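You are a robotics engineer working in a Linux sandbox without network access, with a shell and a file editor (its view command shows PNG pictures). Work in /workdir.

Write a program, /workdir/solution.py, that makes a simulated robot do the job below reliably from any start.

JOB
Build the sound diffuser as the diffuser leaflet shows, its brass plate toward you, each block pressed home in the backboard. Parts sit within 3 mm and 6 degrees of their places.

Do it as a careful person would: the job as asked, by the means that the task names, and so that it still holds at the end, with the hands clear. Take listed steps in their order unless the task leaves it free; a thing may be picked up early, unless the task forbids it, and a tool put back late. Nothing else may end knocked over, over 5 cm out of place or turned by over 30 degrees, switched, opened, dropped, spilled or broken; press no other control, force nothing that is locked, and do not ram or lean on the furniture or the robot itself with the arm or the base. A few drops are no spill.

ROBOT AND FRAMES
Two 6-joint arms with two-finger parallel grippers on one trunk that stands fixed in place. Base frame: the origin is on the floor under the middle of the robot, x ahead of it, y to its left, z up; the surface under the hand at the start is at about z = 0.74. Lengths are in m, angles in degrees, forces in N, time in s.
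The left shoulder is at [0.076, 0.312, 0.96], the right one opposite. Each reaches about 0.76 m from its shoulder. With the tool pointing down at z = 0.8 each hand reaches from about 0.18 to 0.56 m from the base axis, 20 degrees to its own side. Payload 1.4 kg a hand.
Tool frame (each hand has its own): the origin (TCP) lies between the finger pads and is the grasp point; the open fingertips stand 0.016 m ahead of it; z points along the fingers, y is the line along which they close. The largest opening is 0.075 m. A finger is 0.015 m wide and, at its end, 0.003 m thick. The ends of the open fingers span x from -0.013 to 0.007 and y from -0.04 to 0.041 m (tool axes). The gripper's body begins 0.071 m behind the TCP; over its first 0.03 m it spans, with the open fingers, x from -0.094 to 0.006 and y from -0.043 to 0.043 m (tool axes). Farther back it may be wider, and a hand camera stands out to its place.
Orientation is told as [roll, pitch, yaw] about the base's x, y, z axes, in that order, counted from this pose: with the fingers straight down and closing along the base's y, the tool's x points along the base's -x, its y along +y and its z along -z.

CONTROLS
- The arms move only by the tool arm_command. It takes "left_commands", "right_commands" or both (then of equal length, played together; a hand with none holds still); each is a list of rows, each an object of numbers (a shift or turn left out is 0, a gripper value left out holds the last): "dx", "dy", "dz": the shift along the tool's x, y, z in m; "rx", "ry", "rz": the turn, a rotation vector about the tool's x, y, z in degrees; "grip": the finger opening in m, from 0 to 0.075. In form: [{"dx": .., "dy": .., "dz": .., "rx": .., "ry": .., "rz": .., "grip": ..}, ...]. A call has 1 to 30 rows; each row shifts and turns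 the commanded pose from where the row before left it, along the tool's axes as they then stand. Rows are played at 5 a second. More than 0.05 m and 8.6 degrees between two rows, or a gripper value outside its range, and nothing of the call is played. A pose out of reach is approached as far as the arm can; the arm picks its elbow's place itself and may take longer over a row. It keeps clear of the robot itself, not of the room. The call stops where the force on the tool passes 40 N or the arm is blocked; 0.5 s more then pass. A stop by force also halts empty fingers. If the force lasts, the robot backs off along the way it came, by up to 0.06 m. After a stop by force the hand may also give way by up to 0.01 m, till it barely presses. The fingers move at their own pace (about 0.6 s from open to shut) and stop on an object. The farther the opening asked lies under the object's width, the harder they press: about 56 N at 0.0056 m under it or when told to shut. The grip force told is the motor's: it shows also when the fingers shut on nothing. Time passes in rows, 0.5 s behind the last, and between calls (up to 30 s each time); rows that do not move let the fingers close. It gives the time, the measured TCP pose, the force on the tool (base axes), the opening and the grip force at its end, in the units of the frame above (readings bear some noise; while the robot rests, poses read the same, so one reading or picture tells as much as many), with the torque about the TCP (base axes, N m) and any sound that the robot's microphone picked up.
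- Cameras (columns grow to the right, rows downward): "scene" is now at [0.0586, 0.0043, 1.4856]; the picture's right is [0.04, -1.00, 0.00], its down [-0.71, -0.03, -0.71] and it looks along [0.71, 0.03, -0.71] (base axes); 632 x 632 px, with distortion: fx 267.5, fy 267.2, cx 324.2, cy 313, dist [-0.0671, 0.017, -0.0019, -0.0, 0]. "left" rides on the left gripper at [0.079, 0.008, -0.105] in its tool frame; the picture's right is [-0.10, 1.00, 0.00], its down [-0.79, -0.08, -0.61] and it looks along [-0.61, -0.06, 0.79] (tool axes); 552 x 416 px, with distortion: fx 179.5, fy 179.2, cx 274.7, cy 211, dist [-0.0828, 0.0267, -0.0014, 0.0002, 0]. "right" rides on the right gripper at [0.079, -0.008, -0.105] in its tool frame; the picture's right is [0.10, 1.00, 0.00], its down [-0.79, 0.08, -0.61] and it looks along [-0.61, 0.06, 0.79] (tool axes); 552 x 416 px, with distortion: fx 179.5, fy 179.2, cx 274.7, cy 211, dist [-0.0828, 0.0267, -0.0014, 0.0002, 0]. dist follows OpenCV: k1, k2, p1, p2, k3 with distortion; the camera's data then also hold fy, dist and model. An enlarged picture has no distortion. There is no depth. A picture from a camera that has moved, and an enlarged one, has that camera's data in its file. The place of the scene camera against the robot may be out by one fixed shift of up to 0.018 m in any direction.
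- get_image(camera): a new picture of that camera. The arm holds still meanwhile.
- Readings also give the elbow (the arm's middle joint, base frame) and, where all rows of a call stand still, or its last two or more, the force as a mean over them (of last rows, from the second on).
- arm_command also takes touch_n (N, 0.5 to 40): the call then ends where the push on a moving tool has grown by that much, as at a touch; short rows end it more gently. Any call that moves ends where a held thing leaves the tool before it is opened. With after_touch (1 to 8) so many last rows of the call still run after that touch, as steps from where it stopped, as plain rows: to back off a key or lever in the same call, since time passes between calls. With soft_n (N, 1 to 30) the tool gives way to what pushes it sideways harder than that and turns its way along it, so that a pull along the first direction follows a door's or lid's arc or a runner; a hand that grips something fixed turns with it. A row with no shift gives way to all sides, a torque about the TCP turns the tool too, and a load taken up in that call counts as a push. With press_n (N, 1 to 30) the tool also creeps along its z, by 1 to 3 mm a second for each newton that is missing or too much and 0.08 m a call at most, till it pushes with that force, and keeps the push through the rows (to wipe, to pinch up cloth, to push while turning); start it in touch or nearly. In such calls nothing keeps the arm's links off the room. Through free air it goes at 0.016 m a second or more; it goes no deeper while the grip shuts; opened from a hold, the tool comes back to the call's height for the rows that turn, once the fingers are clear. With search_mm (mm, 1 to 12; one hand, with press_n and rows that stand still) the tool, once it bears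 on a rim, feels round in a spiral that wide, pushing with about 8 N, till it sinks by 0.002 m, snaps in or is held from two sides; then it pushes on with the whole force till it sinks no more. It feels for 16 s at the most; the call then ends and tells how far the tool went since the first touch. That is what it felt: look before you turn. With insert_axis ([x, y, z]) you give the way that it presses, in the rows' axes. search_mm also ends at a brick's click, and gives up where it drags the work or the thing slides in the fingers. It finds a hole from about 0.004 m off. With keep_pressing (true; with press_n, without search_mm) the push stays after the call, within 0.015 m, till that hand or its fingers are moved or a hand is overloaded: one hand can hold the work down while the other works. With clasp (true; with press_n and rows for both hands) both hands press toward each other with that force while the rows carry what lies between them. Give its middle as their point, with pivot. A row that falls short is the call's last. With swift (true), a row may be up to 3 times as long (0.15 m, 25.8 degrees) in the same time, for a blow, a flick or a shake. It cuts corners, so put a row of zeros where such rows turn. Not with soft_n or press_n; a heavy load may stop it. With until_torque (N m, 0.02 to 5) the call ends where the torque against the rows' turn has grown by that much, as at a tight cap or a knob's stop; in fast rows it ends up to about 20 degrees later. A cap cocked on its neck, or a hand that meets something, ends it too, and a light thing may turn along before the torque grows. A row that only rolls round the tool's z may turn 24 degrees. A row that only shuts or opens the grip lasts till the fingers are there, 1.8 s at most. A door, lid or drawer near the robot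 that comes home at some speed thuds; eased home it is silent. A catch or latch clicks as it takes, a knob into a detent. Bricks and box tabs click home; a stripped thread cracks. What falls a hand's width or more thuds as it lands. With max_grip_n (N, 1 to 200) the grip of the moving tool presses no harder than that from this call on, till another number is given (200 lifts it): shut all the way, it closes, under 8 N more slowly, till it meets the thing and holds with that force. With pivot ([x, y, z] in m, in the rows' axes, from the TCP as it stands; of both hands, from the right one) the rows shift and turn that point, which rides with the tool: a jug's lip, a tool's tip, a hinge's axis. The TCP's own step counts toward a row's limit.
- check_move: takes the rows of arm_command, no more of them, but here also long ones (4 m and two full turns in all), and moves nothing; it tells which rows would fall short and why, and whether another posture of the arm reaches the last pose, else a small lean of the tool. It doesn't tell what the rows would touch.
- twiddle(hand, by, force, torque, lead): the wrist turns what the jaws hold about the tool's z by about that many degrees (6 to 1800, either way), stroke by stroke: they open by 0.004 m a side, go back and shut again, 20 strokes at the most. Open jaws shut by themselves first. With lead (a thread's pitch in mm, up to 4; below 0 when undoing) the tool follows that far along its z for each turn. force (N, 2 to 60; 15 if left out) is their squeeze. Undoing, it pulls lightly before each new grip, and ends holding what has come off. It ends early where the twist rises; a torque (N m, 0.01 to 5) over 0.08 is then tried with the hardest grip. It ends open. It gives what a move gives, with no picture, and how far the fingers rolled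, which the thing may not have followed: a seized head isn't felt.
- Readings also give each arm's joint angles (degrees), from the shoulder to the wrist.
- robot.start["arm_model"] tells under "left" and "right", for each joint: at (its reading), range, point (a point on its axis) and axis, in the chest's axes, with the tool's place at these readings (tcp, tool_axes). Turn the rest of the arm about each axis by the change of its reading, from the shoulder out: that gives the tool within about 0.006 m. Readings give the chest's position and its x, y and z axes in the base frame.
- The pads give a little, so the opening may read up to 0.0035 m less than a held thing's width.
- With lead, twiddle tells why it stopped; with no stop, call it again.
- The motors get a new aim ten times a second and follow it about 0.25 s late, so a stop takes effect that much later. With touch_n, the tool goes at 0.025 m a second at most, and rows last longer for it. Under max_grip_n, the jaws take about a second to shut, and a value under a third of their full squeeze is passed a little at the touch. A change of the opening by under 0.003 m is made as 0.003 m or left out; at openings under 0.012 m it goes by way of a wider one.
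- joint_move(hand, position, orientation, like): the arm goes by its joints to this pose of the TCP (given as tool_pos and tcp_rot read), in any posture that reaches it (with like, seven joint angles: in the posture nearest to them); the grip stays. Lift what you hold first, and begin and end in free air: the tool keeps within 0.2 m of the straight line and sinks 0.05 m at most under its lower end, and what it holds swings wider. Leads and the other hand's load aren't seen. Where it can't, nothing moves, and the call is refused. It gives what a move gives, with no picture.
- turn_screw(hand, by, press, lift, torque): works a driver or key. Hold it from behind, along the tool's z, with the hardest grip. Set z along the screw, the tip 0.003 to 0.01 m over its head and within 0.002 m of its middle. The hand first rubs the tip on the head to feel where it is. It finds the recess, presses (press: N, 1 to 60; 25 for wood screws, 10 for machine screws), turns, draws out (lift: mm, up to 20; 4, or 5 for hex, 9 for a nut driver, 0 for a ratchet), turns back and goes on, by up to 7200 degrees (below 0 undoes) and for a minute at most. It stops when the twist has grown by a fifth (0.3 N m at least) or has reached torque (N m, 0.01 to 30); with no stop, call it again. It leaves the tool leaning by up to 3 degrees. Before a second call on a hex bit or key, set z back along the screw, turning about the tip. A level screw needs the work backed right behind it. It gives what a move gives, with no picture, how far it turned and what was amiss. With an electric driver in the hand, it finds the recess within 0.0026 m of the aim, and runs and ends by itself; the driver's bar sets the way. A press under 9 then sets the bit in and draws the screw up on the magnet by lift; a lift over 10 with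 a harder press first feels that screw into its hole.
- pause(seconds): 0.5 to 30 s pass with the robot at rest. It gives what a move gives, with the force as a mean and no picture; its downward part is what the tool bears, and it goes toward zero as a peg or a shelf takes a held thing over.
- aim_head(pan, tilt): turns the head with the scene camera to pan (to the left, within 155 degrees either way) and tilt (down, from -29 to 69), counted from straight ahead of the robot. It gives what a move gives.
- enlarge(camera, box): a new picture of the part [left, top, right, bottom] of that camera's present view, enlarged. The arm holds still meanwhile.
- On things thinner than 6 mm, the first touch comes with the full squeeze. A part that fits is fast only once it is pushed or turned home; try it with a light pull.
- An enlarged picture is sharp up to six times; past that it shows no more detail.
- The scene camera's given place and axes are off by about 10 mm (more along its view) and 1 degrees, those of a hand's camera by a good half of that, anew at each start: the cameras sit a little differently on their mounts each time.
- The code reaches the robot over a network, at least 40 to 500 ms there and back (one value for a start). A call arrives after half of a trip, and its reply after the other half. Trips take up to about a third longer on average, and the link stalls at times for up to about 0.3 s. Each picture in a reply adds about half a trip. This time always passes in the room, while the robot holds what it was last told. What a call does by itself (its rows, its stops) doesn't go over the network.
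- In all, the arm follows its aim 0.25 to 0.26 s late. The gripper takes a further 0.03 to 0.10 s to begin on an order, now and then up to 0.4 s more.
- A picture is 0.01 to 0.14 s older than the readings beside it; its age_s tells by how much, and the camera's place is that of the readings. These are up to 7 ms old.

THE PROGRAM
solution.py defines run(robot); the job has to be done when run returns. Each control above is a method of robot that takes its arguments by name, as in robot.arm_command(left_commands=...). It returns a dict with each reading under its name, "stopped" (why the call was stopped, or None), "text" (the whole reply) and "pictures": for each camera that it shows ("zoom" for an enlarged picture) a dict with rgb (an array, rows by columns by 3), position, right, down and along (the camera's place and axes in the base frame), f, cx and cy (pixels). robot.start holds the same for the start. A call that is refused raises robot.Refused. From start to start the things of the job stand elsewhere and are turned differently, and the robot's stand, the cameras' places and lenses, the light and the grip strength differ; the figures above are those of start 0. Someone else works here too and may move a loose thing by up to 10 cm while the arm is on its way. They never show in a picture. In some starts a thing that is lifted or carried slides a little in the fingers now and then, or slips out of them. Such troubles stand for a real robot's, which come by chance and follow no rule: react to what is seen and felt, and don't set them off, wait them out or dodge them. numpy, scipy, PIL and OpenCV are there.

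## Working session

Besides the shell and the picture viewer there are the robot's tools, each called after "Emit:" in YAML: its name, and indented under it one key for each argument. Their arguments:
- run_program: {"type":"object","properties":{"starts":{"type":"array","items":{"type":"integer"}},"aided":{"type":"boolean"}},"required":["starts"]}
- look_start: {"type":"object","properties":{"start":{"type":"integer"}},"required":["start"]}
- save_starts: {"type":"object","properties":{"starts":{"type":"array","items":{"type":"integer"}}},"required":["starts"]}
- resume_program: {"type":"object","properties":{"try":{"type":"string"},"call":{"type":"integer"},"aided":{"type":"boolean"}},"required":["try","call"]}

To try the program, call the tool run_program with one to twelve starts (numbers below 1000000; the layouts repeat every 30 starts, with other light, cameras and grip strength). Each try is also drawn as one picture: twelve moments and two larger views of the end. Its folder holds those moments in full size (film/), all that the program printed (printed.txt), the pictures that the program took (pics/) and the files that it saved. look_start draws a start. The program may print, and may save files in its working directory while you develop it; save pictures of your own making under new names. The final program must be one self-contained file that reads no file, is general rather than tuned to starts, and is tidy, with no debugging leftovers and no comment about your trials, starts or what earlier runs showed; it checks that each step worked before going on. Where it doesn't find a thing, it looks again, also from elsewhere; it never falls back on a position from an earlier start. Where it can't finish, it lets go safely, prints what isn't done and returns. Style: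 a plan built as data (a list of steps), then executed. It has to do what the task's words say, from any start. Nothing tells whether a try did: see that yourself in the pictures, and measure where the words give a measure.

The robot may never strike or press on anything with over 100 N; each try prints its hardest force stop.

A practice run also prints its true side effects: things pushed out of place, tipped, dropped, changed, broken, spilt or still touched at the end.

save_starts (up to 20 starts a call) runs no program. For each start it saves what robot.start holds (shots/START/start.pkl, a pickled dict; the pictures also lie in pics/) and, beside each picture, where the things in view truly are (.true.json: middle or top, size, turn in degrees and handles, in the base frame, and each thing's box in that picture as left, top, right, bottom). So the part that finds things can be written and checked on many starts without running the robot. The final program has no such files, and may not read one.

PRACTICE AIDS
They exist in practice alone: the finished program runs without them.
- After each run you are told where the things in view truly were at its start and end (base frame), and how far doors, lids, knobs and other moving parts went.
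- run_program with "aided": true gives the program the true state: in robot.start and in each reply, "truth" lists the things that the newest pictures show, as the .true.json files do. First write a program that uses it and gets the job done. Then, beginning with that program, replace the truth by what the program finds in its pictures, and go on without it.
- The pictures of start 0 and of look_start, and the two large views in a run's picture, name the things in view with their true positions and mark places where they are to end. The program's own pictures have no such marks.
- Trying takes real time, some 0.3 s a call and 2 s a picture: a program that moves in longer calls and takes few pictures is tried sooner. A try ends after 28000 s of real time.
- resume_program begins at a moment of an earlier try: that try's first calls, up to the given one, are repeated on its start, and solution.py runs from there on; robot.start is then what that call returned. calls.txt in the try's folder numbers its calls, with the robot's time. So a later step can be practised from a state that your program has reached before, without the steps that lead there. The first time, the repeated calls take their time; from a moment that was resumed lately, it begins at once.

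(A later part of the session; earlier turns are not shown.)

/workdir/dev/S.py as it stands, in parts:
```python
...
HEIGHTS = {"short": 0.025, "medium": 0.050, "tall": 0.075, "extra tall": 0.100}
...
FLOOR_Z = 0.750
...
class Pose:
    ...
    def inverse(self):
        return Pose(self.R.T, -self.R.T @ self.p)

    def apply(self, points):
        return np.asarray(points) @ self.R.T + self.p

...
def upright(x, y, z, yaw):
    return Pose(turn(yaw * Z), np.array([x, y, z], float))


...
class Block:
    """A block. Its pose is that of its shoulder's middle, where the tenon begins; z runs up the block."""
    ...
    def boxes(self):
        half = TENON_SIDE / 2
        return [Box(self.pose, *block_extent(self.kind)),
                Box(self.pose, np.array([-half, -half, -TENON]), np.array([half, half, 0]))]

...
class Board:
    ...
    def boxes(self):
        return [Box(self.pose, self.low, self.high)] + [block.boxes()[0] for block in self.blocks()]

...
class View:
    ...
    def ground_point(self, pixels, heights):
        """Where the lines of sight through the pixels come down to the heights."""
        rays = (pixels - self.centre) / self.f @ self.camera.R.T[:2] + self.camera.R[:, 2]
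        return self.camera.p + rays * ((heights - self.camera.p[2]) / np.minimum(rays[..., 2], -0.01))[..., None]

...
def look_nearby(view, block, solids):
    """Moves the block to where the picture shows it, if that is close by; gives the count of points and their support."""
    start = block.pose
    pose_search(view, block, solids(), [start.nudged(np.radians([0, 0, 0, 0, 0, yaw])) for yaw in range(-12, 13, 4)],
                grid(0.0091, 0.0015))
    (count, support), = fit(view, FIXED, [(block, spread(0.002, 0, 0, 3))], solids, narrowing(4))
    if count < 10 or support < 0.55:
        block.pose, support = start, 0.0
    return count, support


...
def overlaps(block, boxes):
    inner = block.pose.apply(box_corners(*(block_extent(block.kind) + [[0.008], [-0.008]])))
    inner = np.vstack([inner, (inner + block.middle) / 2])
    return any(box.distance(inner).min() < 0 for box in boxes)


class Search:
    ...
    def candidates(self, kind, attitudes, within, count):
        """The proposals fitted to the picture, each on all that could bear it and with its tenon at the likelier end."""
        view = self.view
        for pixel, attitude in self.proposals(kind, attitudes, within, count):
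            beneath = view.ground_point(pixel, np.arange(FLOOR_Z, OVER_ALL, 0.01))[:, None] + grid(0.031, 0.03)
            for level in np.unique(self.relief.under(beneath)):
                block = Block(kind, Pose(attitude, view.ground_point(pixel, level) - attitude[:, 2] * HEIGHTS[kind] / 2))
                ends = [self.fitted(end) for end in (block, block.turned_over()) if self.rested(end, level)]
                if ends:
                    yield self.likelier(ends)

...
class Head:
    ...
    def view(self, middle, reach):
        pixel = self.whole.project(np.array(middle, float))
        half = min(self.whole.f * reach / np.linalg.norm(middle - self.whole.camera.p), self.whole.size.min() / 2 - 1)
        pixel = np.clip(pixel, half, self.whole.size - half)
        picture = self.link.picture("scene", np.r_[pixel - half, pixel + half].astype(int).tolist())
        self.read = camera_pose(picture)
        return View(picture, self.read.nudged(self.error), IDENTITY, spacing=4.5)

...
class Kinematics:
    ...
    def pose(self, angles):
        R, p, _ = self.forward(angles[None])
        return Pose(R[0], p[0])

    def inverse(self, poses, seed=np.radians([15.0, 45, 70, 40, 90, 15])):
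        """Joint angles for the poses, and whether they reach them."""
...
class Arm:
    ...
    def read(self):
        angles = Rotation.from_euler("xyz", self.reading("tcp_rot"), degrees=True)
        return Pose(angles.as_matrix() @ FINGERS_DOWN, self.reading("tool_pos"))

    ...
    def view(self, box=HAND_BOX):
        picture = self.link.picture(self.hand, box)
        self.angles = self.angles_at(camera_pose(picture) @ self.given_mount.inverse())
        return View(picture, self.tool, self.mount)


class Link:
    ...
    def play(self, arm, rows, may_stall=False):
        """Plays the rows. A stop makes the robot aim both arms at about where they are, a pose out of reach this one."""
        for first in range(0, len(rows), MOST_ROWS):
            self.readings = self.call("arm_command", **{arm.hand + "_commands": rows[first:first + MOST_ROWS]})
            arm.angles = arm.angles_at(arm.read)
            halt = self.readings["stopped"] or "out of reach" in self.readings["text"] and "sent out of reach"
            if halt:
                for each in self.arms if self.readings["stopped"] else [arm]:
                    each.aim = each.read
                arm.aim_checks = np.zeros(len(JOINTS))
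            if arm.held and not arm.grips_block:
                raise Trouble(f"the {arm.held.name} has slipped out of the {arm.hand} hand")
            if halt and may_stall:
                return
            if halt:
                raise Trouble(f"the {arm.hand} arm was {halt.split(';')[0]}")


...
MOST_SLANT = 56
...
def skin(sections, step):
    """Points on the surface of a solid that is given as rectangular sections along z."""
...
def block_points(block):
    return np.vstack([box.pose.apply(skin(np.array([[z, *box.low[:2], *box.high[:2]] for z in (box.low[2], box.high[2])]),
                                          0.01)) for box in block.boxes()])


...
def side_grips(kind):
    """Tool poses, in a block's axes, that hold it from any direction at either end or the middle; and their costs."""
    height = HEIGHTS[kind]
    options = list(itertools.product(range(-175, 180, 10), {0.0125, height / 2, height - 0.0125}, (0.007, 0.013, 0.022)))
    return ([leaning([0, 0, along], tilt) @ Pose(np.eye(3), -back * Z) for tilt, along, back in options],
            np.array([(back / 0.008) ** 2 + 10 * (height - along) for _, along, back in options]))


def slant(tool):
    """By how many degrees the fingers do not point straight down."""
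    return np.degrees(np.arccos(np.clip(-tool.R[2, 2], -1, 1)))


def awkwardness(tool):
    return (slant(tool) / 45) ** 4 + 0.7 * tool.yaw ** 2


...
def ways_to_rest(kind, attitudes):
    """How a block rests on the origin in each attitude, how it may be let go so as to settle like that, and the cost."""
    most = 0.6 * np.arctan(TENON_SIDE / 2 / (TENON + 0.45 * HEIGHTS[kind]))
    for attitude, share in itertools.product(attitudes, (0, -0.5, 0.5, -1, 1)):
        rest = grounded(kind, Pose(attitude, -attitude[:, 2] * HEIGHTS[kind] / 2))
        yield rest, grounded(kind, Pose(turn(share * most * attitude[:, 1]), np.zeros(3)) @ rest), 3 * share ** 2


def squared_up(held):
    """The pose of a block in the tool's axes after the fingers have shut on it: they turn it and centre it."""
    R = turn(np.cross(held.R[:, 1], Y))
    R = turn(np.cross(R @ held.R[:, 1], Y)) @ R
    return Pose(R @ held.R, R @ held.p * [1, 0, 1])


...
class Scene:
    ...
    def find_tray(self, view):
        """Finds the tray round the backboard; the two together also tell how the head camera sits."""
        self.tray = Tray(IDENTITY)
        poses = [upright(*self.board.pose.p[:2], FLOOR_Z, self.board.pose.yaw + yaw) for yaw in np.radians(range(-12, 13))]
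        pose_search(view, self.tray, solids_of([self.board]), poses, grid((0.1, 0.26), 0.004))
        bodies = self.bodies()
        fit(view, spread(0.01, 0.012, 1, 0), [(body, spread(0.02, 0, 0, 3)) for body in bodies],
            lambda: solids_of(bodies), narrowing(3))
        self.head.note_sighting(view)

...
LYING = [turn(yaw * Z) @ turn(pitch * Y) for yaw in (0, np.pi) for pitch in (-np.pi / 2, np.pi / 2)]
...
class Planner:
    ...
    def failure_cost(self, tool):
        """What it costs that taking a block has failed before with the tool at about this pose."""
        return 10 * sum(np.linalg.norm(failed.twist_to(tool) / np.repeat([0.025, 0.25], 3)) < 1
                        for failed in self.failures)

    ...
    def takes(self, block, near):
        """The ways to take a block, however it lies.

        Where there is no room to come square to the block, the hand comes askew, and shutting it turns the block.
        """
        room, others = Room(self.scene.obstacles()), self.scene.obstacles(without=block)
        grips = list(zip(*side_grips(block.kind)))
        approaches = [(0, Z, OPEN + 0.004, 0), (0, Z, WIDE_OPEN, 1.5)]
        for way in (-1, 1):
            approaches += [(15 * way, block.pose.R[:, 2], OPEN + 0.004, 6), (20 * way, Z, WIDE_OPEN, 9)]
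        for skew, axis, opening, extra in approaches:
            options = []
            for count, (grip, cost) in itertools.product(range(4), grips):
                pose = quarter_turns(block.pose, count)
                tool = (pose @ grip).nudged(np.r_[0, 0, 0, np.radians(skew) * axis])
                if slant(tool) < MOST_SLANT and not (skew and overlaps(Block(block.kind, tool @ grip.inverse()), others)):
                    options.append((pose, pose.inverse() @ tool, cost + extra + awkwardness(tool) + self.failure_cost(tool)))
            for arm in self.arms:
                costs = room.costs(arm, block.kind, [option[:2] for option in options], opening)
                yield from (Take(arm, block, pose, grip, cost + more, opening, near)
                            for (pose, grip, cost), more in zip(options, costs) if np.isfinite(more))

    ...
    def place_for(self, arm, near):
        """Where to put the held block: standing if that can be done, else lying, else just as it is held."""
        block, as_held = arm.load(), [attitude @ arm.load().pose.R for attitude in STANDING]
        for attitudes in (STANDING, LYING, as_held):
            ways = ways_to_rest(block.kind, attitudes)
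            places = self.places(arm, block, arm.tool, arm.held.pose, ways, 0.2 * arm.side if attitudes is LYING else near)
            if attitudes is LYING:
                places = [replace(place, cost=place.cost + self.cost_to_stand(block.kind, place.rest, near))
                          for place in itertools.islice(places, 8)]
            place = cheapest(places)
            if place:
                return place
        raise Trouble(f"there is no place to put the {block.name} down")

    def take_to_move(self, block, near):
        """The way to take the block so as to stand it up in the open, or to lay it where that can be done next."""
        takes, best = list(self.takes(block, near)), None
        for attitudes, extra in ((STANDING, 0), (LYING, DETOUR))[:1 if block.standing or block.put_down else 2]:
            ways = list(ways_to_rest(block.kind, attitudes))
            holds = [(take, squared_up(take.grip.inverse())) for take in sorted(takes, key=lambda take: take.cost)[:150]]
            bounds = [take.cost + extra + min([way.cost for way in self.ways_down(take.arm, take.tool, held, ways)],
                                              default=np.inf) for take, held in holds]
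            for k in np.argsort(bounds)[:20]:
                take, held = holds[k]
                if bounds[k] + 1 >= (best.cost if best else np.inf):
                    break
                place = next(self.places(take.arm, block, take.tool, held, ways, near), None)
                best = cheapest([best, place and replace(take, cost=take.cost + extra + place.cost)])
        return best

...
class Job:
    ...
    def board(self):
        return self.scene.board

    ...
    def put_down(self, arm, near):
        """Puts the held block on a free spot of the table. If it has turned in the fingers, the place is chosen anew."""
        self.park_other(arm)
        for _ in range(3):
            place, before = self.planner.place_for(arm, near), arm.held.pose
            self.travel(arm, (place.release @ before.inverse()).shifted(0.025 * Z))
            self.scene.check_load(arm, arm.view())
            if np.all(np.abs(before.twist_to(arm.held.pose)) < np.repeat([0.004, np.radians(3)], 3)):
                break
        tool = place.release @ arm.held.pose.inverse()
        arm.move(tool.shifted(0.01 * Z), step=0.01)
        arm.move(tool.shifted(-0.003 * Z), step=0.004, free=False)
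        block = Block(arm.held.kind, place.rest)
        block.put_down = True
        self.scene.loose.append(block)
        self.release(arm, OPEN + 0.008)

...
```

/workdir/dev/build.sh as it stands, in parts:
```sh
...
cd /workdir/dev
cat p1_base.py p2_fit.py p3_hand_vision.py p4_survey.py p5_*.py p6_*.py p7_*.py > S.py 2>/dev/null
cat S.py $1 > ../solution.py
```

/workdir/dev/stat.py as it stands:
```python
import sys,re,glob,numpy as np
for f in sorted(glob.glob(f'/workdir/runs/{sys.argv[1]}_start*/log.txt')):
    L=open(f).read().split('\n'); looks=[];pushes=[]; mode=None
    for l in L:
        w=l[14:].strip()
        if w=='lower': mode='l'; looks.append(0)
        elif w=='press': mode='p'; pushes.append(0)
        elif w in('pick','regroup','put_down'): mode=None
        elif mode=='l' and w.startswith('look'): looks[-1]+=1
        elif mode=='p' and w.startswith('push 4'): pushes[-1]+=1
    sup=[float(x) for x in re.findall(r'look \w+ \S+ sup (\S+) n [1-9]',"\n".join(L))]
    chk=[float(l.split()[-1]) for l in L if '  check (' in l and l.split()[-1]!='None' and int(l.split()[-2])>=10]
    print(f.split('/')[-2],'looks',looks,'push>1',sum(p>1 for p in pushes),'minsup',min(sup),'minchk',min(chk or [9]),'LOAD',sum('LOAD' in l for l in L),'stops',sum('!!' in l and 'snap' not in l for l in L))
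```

```bash
cd /workdir/dev; mkdir -p v031; cp p[1-7]_*.py v031/; python3 - <<'E'
def rep(f,a,b):
    s=open(f).read(); assert s.count(a)==1,(f,a); open(f,'w').write(s.replace(a,b))
rep('p3_hand_vision.py','"""Moves the block to where the picture shows it, if that is close by; gives the count of points and their support."""',
 '"""Moves the block to where the picture shows it, if close by; gives the count of points and their support."""')
rep('p4_survey.py','"""The proposals fitted to the picture, each on all that could bear it and with its tenon at the likelier end."""',
 '"""The proposals fitted to the picture, each on all that could bear it, with its tenon at the likelier end."""')
rep('p4_survey.py','''                block = Block(kind, Pose(attitude, view.ground_point(pixel, level) - attitude[:, 2] * HEIGHTS[kind] / 2))
''','''                shoulder = view.ground_point(pixel, level) - attitude[:, 2] * HEIGHTS[kind] / 2
                block = Block(kind, Pose(attitude, shoulder))
''')
rep('p5_arm.py','"""Plays the rows. A stop makes the robot aim both arms at about where they are, a pose out of reach this one."""',
 '"""Plays the rows. After a stop both arms aim at about where they are; after a pose out of reach, this one."""')
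rep('p6_plan.py','''    return np.vstack([box.pose.apply(skin(np.array([[z, *box.low[:2], *box.high[:2]] for z in (box.low[2], box.high[2])]),
                                          0.01)) for box in block.boxes()])
''','''    parts = [np.array([[z, *box.low[:2], *box.high[:2]] for z in (box.low[2], box.high[2])]) for box in block.boxes()]
    return block.pose.apply(np.vstack([skin(sections, 0.01) for sections in parts]))
''')
rep('p6_plan.py','''    options = list(itertools.product(range(-175, 180, 10), {0.0125, height / 2, height - 0.0125}, (0.007, 0.013, 0.022)))
''','''    levels = {0.0125, height / 2, height - 0.0125}
    options = list(itertools.product(range(-175, 180, 10), levels, (0.007, 0.013, 0.022)))
''')
rep('p6_plan.py','"""How a block rests on the origin in each attitude, how it may be let go so as to settle like that, and the cost."""',
 '"""How a block rests on the origin in each attitude, how it may be let go to settle like that, and the cost."""')
rep('p7_a_scene.py','''        poses = [upright(*self.board.pose.p[:2], FLOOR_Z, self.board.pose.yaw + yaw) for yaw in np.radians(range(-12, 13))]
''','''        yaws = self.board.pose.yaw + np.radians(range(-12, 13))
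        poses = [upright(*self.board.pose.p[:2], FLOOR_Z, yaw) for yaw in yaws]
''')
rep('p7_b_planner.py','''                if slant(tool) < MOST_SLANT and not (skew and overlaps(Block(block.kind, tool @ grip.inverse()), others)):
                    options.append((pose, pose.inverse() @ tool, cost + extra + awkwardness(tool) + self.failure_cost(tool)))
''','''                if slant(tool) >= MOST_SLANT or skew and overlaps(Block(block.kind, tool @ grip.inverse()), others):
                    continue
                cost += extra + awkwardness(tool) + self.failure_cost(tool)
                options.append((pose, pose.inverse() @ tool, cost))
''')
rep('p7_b_planner.py','''            ways = ways_to_rest(block.kind, attitudes)
            places = self.places(arm, block, arm.tool, arm.held.pose, ways, 0.2 * arm.side if attitudes is LYING else near)
''','''            aside = 0.2 * arm.side if attitudes is LYING else near
            places = self.places(arm, block, arm.tool, arm.held.pose, ways_to_rest(block.kind, attitudes), aside)
''')
rep('p7_b_planner.py','''        takes, best = list(self.takes(block, near)), None
''','''        takes, best = sorted(self.takes(block, near), key=lambda take: take.cost)[:150], None
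        holds = [(take, squared_up(take.grip.inverse())) for take in takes]
''')
rep('p7_b_planner.py','''            holds = [(take, squared_up(take.grip.inverse())) for take in sorted(takes, key=lambda take: take.cost)[:150]]
''','')
rep('p7_c_job.py','"""Puts the held block on a free spot of the table. If it has turned in the fingers, the place is chosen anew."""',
 '"""Puts the held block on a free spot of the table, which is chosen anew if it turns in the fingers."""')
E
./build.sh; awk 'length>120 {print FILENAME":"FNR": "length": "$0}' p[1-7]_*.py; grep -n "\.boxes()\|Box(" S.py | head -5; ./build.sh tail.py; python3 -c "import ast;ast.parse(open('/workdir/solution.py').read())"
```

```text
168:        return [Box(self.pose, *block_extent(self.kind)),
169:                Box(self.pose, np.array([-half, -half, -TENON]), np.array([half, half, 0]))]
172:        return np.concatenate([box_edges(box.low, box.high) for box in self.boxes()[:1 if self.standing else 2]])
175:        return np.vstack([box.corners() for box in self.boxes()])
210:        return [Box(self.pose, self.low, self.high)] + [block.boxes()[0] for block in self.blocks()]
```

Emit:
run_program:
  starts: [37,38,39,40,41,42,43,44,45,46]

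```text
start 37: the program ran to its end; ended at 556 s after 349 calls; force stops 0; side effects: none; picture: runs/032_start37/film.png
truly, at the start (base frame, m): short block middle [0.45, 0.22, 0.768], turned -93.0 degrees; tall block middle [0.61, -0.29, 0.793], turned -93.0 degrees; medium block middle [0.53, -0.215, 0.781], turned -91.0 degrees; tall block middle [0.51, 0.295, 0.793], turned -90.0 degrees; short block middle [0.45, -0.215, 0.768], turned -89.0 degrees; medium block middle [0.45, 0.145, 0.781], turned -83.0 degrees; extra tall block middle [0.53, 0.22, 0.806], turned -86.0 degrees; short block middle [0.53, 0.145, 0.768], turned -88.0 degrees; extra tall block middle [0.51, -0.365, 0.806], turned -83.0 degrees; tall block middle [0.45, -0.29, 0.793], turned -94.0 degrees; short block middle [0.61, 0.145, 0.768], turned -95.0 degrees; extra tall block middle [0.61, 0.22, 0.806], turned -88.0 degrees; medium block middle [0.61, -0.215, 0.781], turned -96.0 degrees; tall block middle [0.53, -0.29, 0.793], turned -97.0 degrees; reel deck zero button middle [0.258, 0.625, 0.894], slid to -0.0 (shut 0.0, open 0.002); reel deck stop button middle [0.216, 0.625, 0.894], slid to -0.0 (shut 0.0, open 0.002)
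truly, at the end (base frame, m): short block middle [0.478, 0.049, 0.779], turned -90.0 degrees; tall block middle [0.478, -0.077, 0.804], turned -91.0 degrees; medium block middle [0.478, -0.035, 0.791], turned -90.0 degrees; tall block middle [0.562, 0.048, 0.804], turned -90.0 degrees; short block middle [0.478, -0.119, 0.779], turned -90.0 degrees; medium block middle [0.52, 0.049, 0.791], turned -90.0 degrees; extra tall block middle [0.52, 0.007, 0.816], turned -89.0 degrees; short block middle [0.52, -0.077, 0.779], turned -89.0 degrees; extra tall block middle [0.52, -0.119, 0.816], turned -91.0 degrees; tall block middle [0.478, 0.007, 0.804], turned -91.0 degrees; extra tall block middle [0.562, -0.036, 0.816], turned -90.0 degrees; medium block middle [0.562, -0.078, 0.791], turned -90.0 degrees; tall block middle [0.562, -0.12, 0.804], turned -90.0 degrees; reel deck zero button middle [0.258, 0.625, 0.894], slid to -0.0 (shut 0.0, open 0.002); reel deck stop button middle [0.216, 0.625, 0.894], slid to -0.0 (shut 0.0, open 0.002); reel deck play button middle [0.174, 0.625, 0.894], slid to -0.0 (shut 0.0, open 0.002)
truly, parts that move: reel deck zero button slides from 0 (shut) to 2 (open) mm: -0 at the start, -0 to -0 on the way, -0 at the end; reel deck stop button slides from 0 (shut) to 2 (open) mm: -0 at the start, -0 to -0 on the way, -0 at the end; reel deck play button slides from 0 (shut) to 2 (open) mm: -0 at the start, -0 to -0 on the way, -0 at the end
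The diffuser is built.

start 38: the program ran to its end; ended at 500 s after 355 calls; force stops 0; side effects: none; picture: runs/032_start38/film.png
truly, at the start (base frame, m): short block middle [0.45, 0.22, 0.768], turned -93.0 degrees; tall block middle [0.61, -0.29, 0.793], turned -93.0 degrees; medium block middle [0.53, -0.215, 0.781], turned -91.0 degrees; tall block middle [0.51, 0.295, 0.793], turned -90.0 degrees; short block middle [0.45, -0.215, 0.768], turned -89.0 degrees; medium block middle [0.45, 0.145, 0.781], turned -83.0 degrees; extra tall block middle [0.53, 0.22, 0.806], turned -86.0 degrees; short block middle [0.53, 0.145, 0.768], turned -88.0 degrees; extra tall block middle [0.51, -0.365, 0.806], turned -83.0 degrees; tall block middle [0.45, -0.29, 0.793], turned -94.0 degrees; short block middle [0.61, 0.145, 0.768], turned -95.0 degrees; extra tall block middle [0.61, 0.22, 0.806], turned -88.0 degrees; medium block middle [0.61, -0.215, 0.781], turned -96.0 degrees; tall block middle [0.53, -0.29, 0.793], turned -97.0 degrees; diffuser backboard middle [0.52, -0.035, 0.761], turned -90.0 degrees; diffuser tray middle [0.56, -0.035, 0.751], turned -90.0 degrees
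truly, at the end (base frame, m): short block middle [0.561, 0.007, 0.779], turned -90.0 degrees; tall block middle [0.477, -0.077, 0.804], turned -90.0 degrees; medium block middle [0.477, -0.035, 0.791], turned -90.0 degrees; tall block middle [0.561, 0.049, 0.804], turned -90.0 degrees; short block middle [0.477, -0.119, 0.779], turned -90.0 degrees; medium block middle [0.519, 0.049, 0.791], turned -90.0 degrees; extra tall block middle [0.519, 0.007, 0.816], turned -90.0 degrees; short block middle [0.477, 0.049, 0.779], turned -90.0 degrees; extra tall block middle [0.519, -0.119, 0.816], turned -90.0 degrees; tall block middle [0.561, -0.119, 0.804], turned -90.0 degrees; short block middle [0.519, -0.077, 0.779], turned -89.0 degrees; extra tall block middle [0.561, -0.035, 0.816], turned -90.0 degrees; medium block middle [0.561, -0.077, 0.791], turned -90.0 degrees; tall block middle [0.477, 0.007, 0.804], turned -90.0 degrees
The diffuser is built.

start 39: the program ran to its end; ended at 652 s after 362 calls; force stops 0; side effects: none; picture: runs/032_start39/film.png
truly, at the start (base frame, m): short block middle [0.45, 0.22, 0.768], turned -93.0 degrees; tall block middle [0.61, -0.29, 0.793], turned -93.0 degrees; medium block middle [0.53, -0.215, 0.781], turned -91.0 degrees; tall block middle [0.51, 0.295, 0.793], turned -90.0 degrees; short block middle [0.45, -0.215, 0.768], turned -89.0 degrees; medium block middle [0.45, 0.145, 0.781], turned -83.0 degrees; extra tall block middle [0.53, 0.22, 0.806], turned -86.0 degrees; short block middle [0.53, 0.145, 0.768], turned -88.0 degrees; extra tall block middle [0.51, -0.365, 0.806], turned -83.0 degrees; tall block middle [0.45, -0.29, 0.793], turned -94.0 degrees; short block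 middle [0.61, 0.145, 0.768], turned -95.0 degrees; extra tall block middle [0.61, 0.22, 0.806], turned -88.0 degrees; medium block middle [0.61, -0.215, 0.781], turned -96.0 degrees; tall block middle [0.53, -0.29, 0.793], turned -97.0 degrees; reel deck zero button middle [0.258, 0.625, 0.894], slid to -0.0 (shut 0.0, open 0.002); reel deck stop button middle [0.216, 0.625, 0.894], slid to -0.0 (shut 0.0, open 0.002)
truly, at the end (base frame, m): short block middle [0.56, 0.007, 0.779], turned -90.0 degrees; tall block middle [0.476, 0.007, 0.804], turned -90.0 degrees; medium block middle [0.476, -0.035, 0.791], turned -90.0 degrees; tall block middle [0.56, 0.049, 0.804], turned -90.0 degrees; short block middle [0.476, -0.119, 0.779], turned -90.0 degrees; medium block middle [0.518, 0.049, 0.791], turned -90.0 degrees; extra tall block middle [0.56, -0.035, 0.816], turned -89.0 degrees; short block middle [0.518, -0.077, 0.779], turned -89.0 degrees; extra tall block middle [0.518, -0.119, 0.816], turned -90.0 degrees; tall block middle [0.476, -0.077, 0.804], turned -90.0 degrees; short block middle [0.476, 0.049, 0.779], turned -89.0 degrees; extra tall block middle [0.518, 0.007, 0.816], turned -89.0 degrees; medium block middle [0.56, -0.077, 0.791], turned -90.0 degrees; tall block middle [0.56, -0.119, 0.804], turned -90.0 degrees; reel deck zero button middle [0.258, 0.625, 0.894], slid to -0.0 (shut 0.0, open 0.002); reel deck stop button middle [0.216, 0.625, 0.894], slid to -0.0 (shut 0.0, open 0.002)
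truly, parts that move: reel deck zero button slides from 0 (shut) to 2 (open) mm: -0 at the start, -0 to -0 on the way, -0 at the end; reel deck stop button slides from 0 (shut) to 2 (open) mm: -0 at the start, -0 to -0 on the way, -0 at the end
The diffuser is built.

start 40: the program ran to its end; ended at 500 s after 338 calls; force stops 0; side effects: none; picture: runs/032_start40/film.png
truly, at the start (base frame, m): short block middle [0.45, 0.22, 0.768], turned -93.0 degrees; tall block middle [0.61, -0.29, 0.793], turned -93.0 degrees; medium block middle [0.53, -0.215, 0.781], turned -91.0 degrees; tall block middle [0.51, 0.295, 0.793], turned -90.0 degrees; short block middle [0.45, -0.215, 0.768], turned -89.0 degrees; medium block middle [0.45, 0.145, 0.781], turned -83.0 degrees; extra tall block middle [0.53, 0.22, 0.806], turned -86.0 degrees; short block middle [0.53, 0.145, 0.768], turned -88.0 degrees; extra tall block middle [0.51, -0.365, 0.806], turned -83.0 degrees; tall block middle [0.45, -0.29, 0.793], turned -94.0 degrees; short block middle [0.61, 0.145, 0.768], turned -95.0 degrees; extra tall block middle [0.61, 0.22, 0.806], turned -88.0 degrees; medium block middle [0.61, -0.215, 0.781], turned -96.0 degrees; tall block middle [0.53, -0.29, 0.793], turned -97.0 degrees; reel deck zero button middle [0.258, 0.625, 0.894], slid to -0.0 (shut 0.0, open 0.002); reel deck stop button middle [0.216, 0.625, 0.894], slid to -0.0 (shut 0.0, open 0.002)
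truly, at the end (base frame, m): short block middle [0.478, 0.049, 0.779], turned -90.0 degrees; tall block middle [0.562, -0.119, 0.804], turned -90.0 degrees; medium block middle [0.478, -0.035, 0.791], turned -90.0 degrees; tall block middle [0.562, 0.049, 0.804], turned -90.0 degrees; short block middle [0.478, -0.119, 0.779], turned -90.0 degrees; medium block middle [0.52, 0.049, 0.791], turned -90.0 degrees; extra tall block middle [0.52, 0.007, 0.816], turned -89.0 degrees; short block middle [0.52, -0.077, 0.779], turned -89.0 degrees; extra tall block middle [0.52, -0.119, 0.816], turned -90.0 degrees; tall block middle [0.478, -0.077, 0.804], turned -90.0 degrees; extra tall block middle [0.562, -0.035, 0.816], turned -90.0 degrees; medium block middle [0.562, -0.077, 0.791], turned -90.0 degrees; tall block middle [0.478, 0.007, 0.804], turned -91.0 degrees; reel deck zero button middle [0.258, 0.625, 0.894], slid to -0.0 (shut 0.0, open 0.002); reel deck stop button middle [0.216, 0.625, 0.894], slid to -0.0 (shut 0.0, open 0.002); reel deck play button middle [0.174, 0.625, 0.894], slid to -0.0 (shut 0.0, open 0.002)
truly, parts that move: reel deck zero button slides from 0 (shut) to 2 (open) mm: -0 at the start, -0 to -0 on the way, -0 at the end; reel deck stop button slides from 0 (shut) to 2 (open) mm: -0 at the start, -0 to -0 on the way, -0 at the end; reel deck play button slides from 0 (shut) to 2 (open) mm: -0 at the start, -0 to -0 on the way, -0 at the end
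The diffuser is built.

start 41: the program ran to its end; ended at 596 s after 409 calls; force stops 0; side effects: none; picture: runs/032_start41/film.png
truly, at the start (base frame, m): short block middle [0.45, 0.22, 0.768], turned -93.0 degrees; tall block middle [0.61, -0.29, 0.793], turned -93.0 degrees; medium block middle [0.53, -0.215, 0.781], turned -91.0 degrees; tall block middle [0.51, 0.295, 0.793], turned -90.0 degrees; short block middle [0.45, -0.215, 0.768], turned -89.0 degrees; medium block middle [0.45, 0.145, 0.781], turned -83.0 degrees; extra tall block middle [0.53, 0.22, 0.806], turned -86.0 degrees; short block middle [0.53, 0.145, 0.768], turned -88.0 degrees; extra tall block middle [0.51, -0.365, 0.806], turned -83.0 degrees; tall block middle [0.45, -0.29, 0.793], turned -94.0 degrees; short block middle [0.61, 0.145, 0.768], turned -95.0 degrees; extra tall block middle [0.61, 0.22, 0.806], turned -88.0 degrees; medium block middle [0.61, -0.215, 0.781], turned -96.0 degrees; tall block middle [0.53, -0.29, 0.793], turned -97.0 degrees; reel deck zero button middle [0.258, 0.625, 0.894], slid to -0.0 (shut 0.0, open 0.002); reel deck stop button middle [0.216, 0.625, 0.894], slid to -0.0 (shut 0.0, open 0.002)
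truly, at the end (base frame, m): short block middle [0.477, -0.119, 0.779], turned -89.0 degrees; tall block middle [0.477, -0.077, 0.804], turned -90.0 degrees; medium block middle [0.476, -0.035, 0.791], turned -90.0 degrees; tall block middle [0.559, 0.05, 0.804], turned -89.0 degrees; short block middle [0.519, -0.076, 0.779], turned -90.0 degrees; medium block middle [0.517, 0.05, 0.791], turned -89.0 degrees; extra tall block middle [0.518, 0.008, 0.816], turned -88.0 degrees; short block middle [0.475, 0.049, 0.779], turned -89.0 degrees; extra tall block middle [0.519, -0.118, 0.816], turned -90.0 degrees; tall block middle [0.561, -0.118, 0.804], turned -90.0 degrees; extra tall block middle [0.56, -0.034, 0.816], turned -89.0 degrees; medium block middle [0.561, -0.076, 0.791], turned -89.0 degrees; tall block middle [0.476, 0.007, 0.804], turned -89.0 degrees; reel deck zero button middle [0.258, 0.625, 0.894], slid to -0.0 (shut 0.0, open 0.002); reel deck stop button middle [0.216, 0.625, 0.894], slid to -0.0 (shut 0.0, open 0.002); reel deck play button middle [0.174, 0.625, 0.894], slid to -0.0 (shut 0.0, open 0.002)
truly, parts that move: reel deck zero button slides from 0 (shut) to 2 (open) mm: -0 at the start, -0 to -0 on the way, -0 at the end; reel deck stop button slides from 0 (shut) to 2 (open) mm: -0 at the start, -0 to -0 on the way, -0 at the end; reel deck play button slides from 0 (shut) to 2 (open) mm: -0 at the start, -0 to -0 on the way, -0 at the end
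Seat the short block of row 2, column 4: the short block has slipped out of the left hand
The diffuser is built.

start 42: the program ran to its end; ended at 481 s after 341 calls; force stops 0; side effects: none; picture: runs/032_start42/film.png
truly, at the start (base frame, m): short block middle [0.45, 0.22, 0.768], turned -93.0 degrees; tall block middle [0.61, -0.29, 0.793], turned -93.0 degrees; medium block middle [0.53, -0.215, 0.781], turned -91.0 degrees; tall block middle [0.51, 0.295, 0.793], turned -90.0 degrees; short block middle [0.45, -0.215, 0.768], turned -89.0 degrees; medium block middle [0.45, 0.145, 0.781], turned -83.0 degrees; extra tall block middle [0.53, 0.22, 0.806], turned -86.0 degrees; short block middle [0.53, 0.145, 0.768], turned -88.0 degrees; extra tall block middle [0.51, -0.365, 0.806], turned -83.0 degrees; tall block middle [0.45, -0.29, 0.793], turned -94.0 degrees; short block middle [0.61, 0.145, 0.768], turned -95.0 degrees; extra tall block middle [0.61, 0.22, 0.806], turned -88.0 degrees; medium block middle [0.61, -0.215, 0.781], turned -96.0 degrees; tall block middle [0.53, -0.29, 0.793], turned -97.0 degrees; reel deck zero button middle [0.258, 0.625, 0.894], slid to -0.0 (shut 0.0, open 0.002); reel deck stop button middle [0.216, 0.625, 0.894], slid to -0.0 (shut 0.0, open 0.002)
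truly, at the end (base frame, m): short block middle [0.475, 0.049, 0.779], turned -89.0 degrees; tall block middle [0.476, -0.077, 0.804], turned -90.0 degrees; medium block middle [0.476, -0.035, 0.791], turned -90.0 degrees; tall block middle [0.559, 0.049, 0.804], turned -90.0 degrees; short block middle [0.476, -0.119, 0.779], turned -90.0 degrees; medium block middle [0.517, 0.049, 0.791], turned -90.0 degrees; extra tall block middle [0.518, 0.007, 0.816], turned -89.0 degrees; short block middle [0.518, -0.077, 0.779], turned -89.0 degrees; extra tall block middle [0.518, -0.119, 0.816], turned -89.0 degrees; tall block middle [0.476, 0.007, 0.804], turned -90.0 degrees; extra tall block middle [0.56, -0.035, 0.816], turned -89.0 degrees; medium block middle [0.56, -0.077, 0.791], turned -89.0 degrees; tall block middle [0.56, -0.119, 0.804], turned -90.0 degrees; reel deck zero button middle [0.258, 0.625, 0.894], slid to -0.0 (shut 0.0, open 0.002); reel deck stop button middle [0.216, 0.625, 0.894], slid to -0.0 (shut 0.0, open 0.002); reel deck play button middle [0.174, 0.625, 0.894], slid to -0.0 (shut 0.0, open 0.002)
truly, parts that move: reel deck zero button slides from 0 (shut) to 2 (open) mm: -0 at the start, -0 to -0 on the way, -0 at the end; reel deck stop button slides from 0 (shut) to 2 (open) mm: -0 at the start, -0 to -0 on the way, -0 at the end; reel deck play button slides from 0 (shut) to 2 (open) mm: -0 at the start, -0 to -0 on the way, -0 at the end
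The diffuser is built.

start 43: the program ran to its end; ended at 795 s after 492 calls; force stops 0; side effects: none; picture: runs/032_start43/film.png
truly, at the start (base frame, m): short block middle [0.45, 0.22, 0.768], turned -93.0 degrees; tall block middle [0.61, -0.29, 0.793], turned -93.0 degrees; medium block middle [0.53, -0.215, 0.781], turned -91.0 degrees; tall block middle [0.51, 0.295, 0.793], turned -90.0 degrees; short block middle [0.45, -0.215, 0.768], turned -89.0 degrees; medium block middle [0.45, 0.145, 0.781], turned -83.0 degrees; extra tall block middle [0.53, 0.22, 0.806], turned -86.0 degrees; short block middle [0.53, 0.145, 0.768], turned -88.0 degrees; extra tall block middle [0.51, -0.365, 0.806], turned -83.0 degrees; tall block middle [0.45, -0.29, 0.793], turned -94.0 degrees; short block middle [0.61, 0.145, 0.768], turned -95.0 degrees; extra tall block middle [0.61, 0.22, 0.806], turned -88.0 degrees; medium block middle [0.61, -0.215, 0.781], turned -96.0 degrees; tall block middle [0.53, -0.29, 0.793], turned -97.0 degrees; reel deck zero button middle [0.258, 0.625, 0.894], slid to -0.0 (shut 0.0, open 0.002); reel deck stop button middle [0.216, 0.625, 0.894], slid to -0.0 (shut 0.0, open 0.002)
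truly, at the end (base frame, m): short block middle [0.562, 0.007, 0.779], turned -90.0 degrees; tall block middle [0.478, -0.077, 0.804], turned -90.0 degrees; medium block middle [0.478, -0.035, 0.791], turned -90.0 degrees; tall block middle [0.562, 0.049, 0.804], turned -90.0 degrees; short block middle [0.478, -0.119, 0.779], turned -90.0 degrees; medium block middle [0.52, 0.049, 0.791], turned -1.0 degrees; extra tall block middle [0.562, -0.035, 0.816], turned -90.0 degrees; short block middle [0.478, 0.049, 0.779], turned -90.0 degrees; extra tall block middle [0.52, -0.119, 0.816], turned -90.0 degrees; tall block middle [0.562, -0.119, 0.804], turned -91.0 degrees; short block middle [0.52, -0.077, 0.779], turned -90.0 degrees; extra tall block middle [0.52, 0.007, 0.816], turned -89.0 degrees; medium block middle [0.562, -0.077, 0.791], turned -90.0 degrees; tall block middle [0.478, 0.007, 0.804], turned -90.0 degrees; reel deck zero button middle [0.258, 0.625, 0.894], slid to -0.0 (shut 0.0, open 0.002); reel deck stop button middle [0.216, 0.625, 0.894], slid to -0.0 (shut 0.0, open 0.002)
truly, parts that move: reel deck zero button slides from 0 (shut) to 2 (open) mm: -0 at the start, -0 to -0 on the way, -0 at the end; reel deck stop button slides from 0 (shut) to 2 (open) mm: -0 at the start, -0 to -0 on the way, -0 at the end
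Seat the short block of row 3, column 1: the short block has slipped out of the left hand
Seat the short block of row 3, column 1: the left hand ended far from where it was sent
Seat the short block of row 3, column 1: the left hand ended far from where it was sent
Seat the short block of row 3, column 1: the left hand ended far from where it was sent
Seat the medium block of row 2, column 1: the medium block has slid too far in the fingers
Seat the medium block of row 2, column 1: the medium block has slipped out of the left hand
The diffuser is built.

start 44: the program ran to its end; ended at 514 s after 379 calls; force stops 0; side effects: none; picture: runs/032_start44/film.png
truly, at the start (base frame, m): short block middle [0.45, 0.22, 0.768], turned -93.0 degrees; tall block middle [0.61, -0.29, 0.793], turned -93.0 degrees; medium block middle [0.53, -0.215, 0.781], turned -91.0 degrees; tall block middle [0.51, 0.295, 0.793], turned -90.0 degrees; short block middle [0.45, -0.215, 0.768], turned -89.0 degrees; medium block middle [0.45, 0.145, 0.781], turned -83.0 degrees; extra tall block middle [0.53, 0.22, 0.806], turned -86.0 degrees; short block middle [0.53, 0.145, 0.768], turned -88.0 degrees; extra tall block middle [0.51, -0.365, 0.806], turned -83.0 degrees; tall block middle [0.45, -0.29, 0.793], turned -94.0 degrees; short block middle [0.61, 0.145, 0.768], turned -95.0 degrees; extra tall block middle [0.61, 0.22, 0.806], turned -88.0 degrees; medium block middle [0.61, -0.215, 0.781], turned -96.0 degrees; tall block middle [0.53, -0.29, 0.793], turned -97.0 degrees; reel deck zero button middle [0.258, 0.625, 0.894], slid to -0.0 (shut 0.0, open 0.002); reel deck stop button middle [0.216, 0.625, 0.894], slid to -0.0 (shut 0.0, open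 0.002)
truly, at the end (base frame, m): short block middle [0.477, 0.049, 0.779], turned -89.0 degrees; tall block middle [0.478, -0.077, 0.804], turned -90.0 degrees; medium block middle [0.477, -0.035, 0.791], turned -90.0 degrees; tall block middle [0.561, 0.049, 0.804], turned -89.0 degrees; short block middle [0.478, -0.119, 0.779], turned -90.0 degrees; medium block middle [0.519, 0.049, 0.791], turned -90.0 degrees; extra tall block middle [0.561, -0.035, 0.816], turned -90.0 degrees; short block middle [0.52, -0.077, 0.779], turned -89.0 degrees; extra tall block middle [0.52, -0.119, 0.816], turned -90.0 degrees; tall block middle [0.562, -0.119, 0.804], turned -90.0 degrees; extra tall block middle [0.519, 0.007, 0.816], turned -89.0 degrees; medium block middle [0.562, -0.077, 0.791], turned -90.0 degrees; tall block middle [0.477, 0.007, 0.804], turned -90.0 degrees; reel deck zero button middle [0.258, 0.625, 0.894], slid to -0.0 (shut 0.0, open 0.002); reel deck stop button middle [0.216, 0.625, 0.894], slid to -0.0 (shut 0.0, open 0.002); reel deck play button middle [0.174, 0.625, 0.894], slid to -0.0 (shut 0.0, open 0.002)
truly, parts that move: reel deck zero button slides from 0 (shut) to 2 (open) mm: -0 at the start, -0 to -0 on the way, -0 at the end; reel deck stop button slides from 0 (shut) to 2 (open) mm: -0 at the start, -0 to -0 on the way, -0 at the end; reel deck play button slides from 0 (shut) to 2 (open) mm: -0 at the start, -0 to -0 on the way, -0 at the end
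The diffuser is built.

start 45: the program ran to its end; ended at 606 s after 382 calls; force stops 0; side effects: none; picture: runs/032_start45/film.png
truly, at the start (base frame, m): short block middle [0.45, 0.22, 0.768], turned -93.0 degrees; tall block middle [0.61, -0.29, 0.793], turned -93.0 degrees; medium block middle [0.53, -0.215, 0.781], turned -91.0 degrees; tall block middle [0.51, 0.295, 0.793], turned -90.0 degrees; short block middle [0.45, -0.215, 0.768], turned -89.0 degrees; medium block middle [0.45, 0.145, 0.781], turned -83.0 degrees; extra tall block middle [0.53, 0.22, 0.806], turned -86.0 degrees; short block middle [0.53, 0.145, 0.768], turned -88.0 degrees; extra tall block middle [0.51, -0.365, 0.806], turned -83.0 degrees; tall block middle [0.45, -0.29, 0.793], turned -94.0 degrees; short block middle [0.61, 0.145, 0.768], turned -95.0 degrees; extra tall block middle [0.61, 0.22, 0.806], turned -88.0 degrees; medium block middle [0.61, -0.215, 0.781], turned -96.0 degrees; tall block middle [0.53, -0.29, 0.793], turned -97.0 degrees; reel deck zero button middle [0.258, 0.625, 0.894], slid to -0.0 (shut 0.0, open 0.002); reel deck stop button middle [0.216, 0.625, 0.894], slid to -0.0 (shut 0.0, open 0.002)
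truly, at the end (base frame, m): short block middle [0.477, 0.049, 0.779], turned -90.0 degrees; tall block middle [0.478, 0.007, 0.804], turned -90.0 degrees; medium block middle [0.478, -0.035, 0.791], turned -90.0 degrees; tall block middle [0.561, 0.049, 0.804], turned -90.0 degrees; short block middle [0.478, -0.119, 0.779], turned -90.0 degrees; medium block middle [0.519, 0.049, 0.791], turned -90.0 degrees; extra tall block middle [0.52, 0.007, 0.816], turned -89.0 degrees; short block middle [0.52, -0.077, 0.779], turned -89.0 degrees; extra tall block middle [0.52, -0.119, 0.816], turned -90.0 degrees; tall block middle [0.562, -0.119, 0.804], turned -90.0 degrees; extra tall block middle [0.562, -0.035, 0.816], turned -90.0 degrees; medium block middle [0.562, -0.077, 0.791], turned -90.0 degrees; tall block middle [0.478, -0.077, 0.804], turned -90.0 degrees; reel deck zero button middle [0.258, 0.625, 0.894], slid to -0.0 (shut 0.0, open 0.002); reel deck stop button middle [0.216, 0.625, 0.894], slid to -0.0 (shut 0.0, open 0.002); reel deck play button middle [0.174, 0.625, 0.894], slid to -0.0 (shut 0.0, open 0.002)
truly, parts that move: reel deck zero button slides from 0 (shut) to 2 (open) mm: -0 at the start, -0 to -0 on the way, -0 at the end; reel deck stop button slides from 0 (shut) to 2 (open) mm: -0 at the start, -0 to -0 on the way, -0 at the end; reel deck play button slides from 0 (shut) to 2 (open) mm: -0 at the start, -0 to -0 on the way, -0 at the end
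Seat the extra tall block of row 2, column 2: the extra tall block has slipped out of the left hand
The diffuser is built.

start 46: the program ran to its end; ended at 609 s after 346 calls; force stops 0; side effects: none; picture: runs/032_start46/film.png
truly, at the start (base frame, m): short block middle [0.45, 0.22, 0.768], turned -93.0 degrees; tall block middle [0.61, -0.29, 0.793], turned -93.0 degrees; medium block middle [0.53, -0.215, 0.781], turned -91.0 degrees; tall block middle [0.51, 0.295, 0.793], turned -90.0 degrees; short block middle [0.45, -0.215, 0.768], turned -89.0 degrees; medium block middle [0.45, 0.145, 0.781], turned -83.0 degrees; extra tall block middle [0.53, 0.22, 0.806], turned -86.0 degrees; short block middle [0.53, 0.145, 0.768], turned -88.0 degrees; extra tall block middle [0.51, -0.365, 0.806], turned -83.0 degrees; tall block middle [0.45, -0.29, 0.793], turned -94.0 degrees; short block middle [0.61, 0.145, 0.768], turned -95.0 degrees; extra tall block middle [0.61, 0.22, 0.806], turned -88.0 degrees; medium block middle [0.61, -0.215, 0.781], turned -96.0 degrees; tall block middle [0.53, -0.29, 0.793], turned -97.0 degrees; diffuser backboard middle [0.52, -0.035, 0.761], turned -90.0 degrees; diffuser tray middle [0.56, -0.035, 0.751], turned -90.0 degrees
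truly, at the end (base frame, m): short block middle [0.52, -0.077, 0.779], turned -89.0 degrees; tall block middle [0.562, -0.119, 0.804], turned -90.0 degrees; medium block middle [0.478, -0.035, 0.791], turned -90.0 degrees; tall block middle [0.562, 0.049, 0.804], turned -90.0 degrees; short block middle [0.478, -0.119, 0.779], turned -90.0 degrees; medium block middle [0.52, 0.049, 0.791], turned -89.0 degrees; extra tall block middle [0.562, -0.035, 0.816], turned -89.0 degrees; short block middle [0.478, 0.049, 0.779], turned -90.0 degrees; extra tall block middle [0.52, -0.119, 0.816], turned -90.0 degrees; tall block middle [0.478, 0.007, 0.804], turned -90.0 degrees; short block middle [0.562, 0.007, 0.779], turned -90.0 degrees; extra tall block middle [0.52, 0.007, 0.816], turned -89.0 degrees; medium block middle [0.562, -0.077, 0.791], turned -90.0 degrees; tall block middle [0.478, -0.077, 0.804], turned -90.0 degrees
The diffuser is built.
```

```bash
cd /workdir; python3 dev/stat.py 032 2>&1 | tail -30; grep -n "PRINT" runs/032_start43/log.txt | cut -c1-200
```

```text
032_start37 looks [3, 3, 3, 4, 4, 4, 4, 7, 6, 6, 6, 8, 10, 9] push>1 0 minsup 0.77 minchk 0.73 LOAD 0 stops 0
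032_start38 looks [5, 3, 3, 4, 4, 4, 4, 7, 6, 6, 6, 8, 11, 9] push>1 0 minsup 0.8 minchk 0.8 LOAD 0 stops 0
032_start39 looks [4, 3, 3, 4, 5, 4, 4, 7, 8, 6, 7, 8, 10, 9] push>1 0 minsup 0.76 minchk 0.83 LOAD 0 stops 0
032_start40 looks [3, 3, 3, 4, 4, 4, 4, 6, 7, 6, 6, 6, 10, 9] push>1 1 minsup 0.79 minchk 0.8 LOAD 0 stops 0
032_start41 looks [3, 0, 3, 3, 4, 4, 4, 4, 7, 6, 6, 6, 9, 11, 8] push>1 0 minsup 0.78 minchk 0.78 LOAD 1 stops 1
032_start42 looks [3, 3, 3, 4, 4, 4, 4, 6, 7, 6, 6, 6, 10, 8] push>1 0 minsup 0.78 minchk 0.77 LOAD 0 stops 0
032_start43 looks [4, 3, 0, 3, 4, 4, 1, 0, 5, 4, 11, 7, 6, 7, 7, 13, 8] push>1 0 minsup 0.77 minchk 0.78 LOAD 2 stops 1
032_start44 looks [3, 3, 3, 4, 4, 12, 4, 10, 7, 6, 6, 8, 11, 9] push>1 0 minsup 0.81 minchk 0.82 LOAD 0 stops 0
032_start45 looks [3, 3, 6, 4, 4, 9, 4, 7, 6, 6, 6, 6, 0, 11, 9] push>1 0 minsup 0.77 minchk 0.55 LOAD 1 stops 1
032_start46 looks [3, 3, 3, 4, 4, 5, 4, 6, 6, 6, 6, 7, 11, 11] push>1 0 minsup 0.78 minchk 0.63 LOAD 0 stops 0
72:[  61  100.6] PRINT Seat the short block of row 3, column 1: the short block has slipped out of the left hand
111:[  89  154.7] PRINT Seat the short block of row 3, column 1: the left hand ended far from where it was sent
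113:[  90  156.1] PRINT Seat the short block of row 3, column 1: the left hand ended far from where it was sent
125:[  98  169.8] PRINT Seat the short block of row 3, column 1: the left hand ended far from where it was sent
261:[ 199  336.8] PRINT Seat the medium block of row 2, column 1: the medium block has slid too far in the fingers
289:[ 217  370.0] PRINT Seat the medium block of row 2, column 1: the medium block has slipped out of the left hand
632:[ 492  794.1] PRINT The diffuser is built.
```

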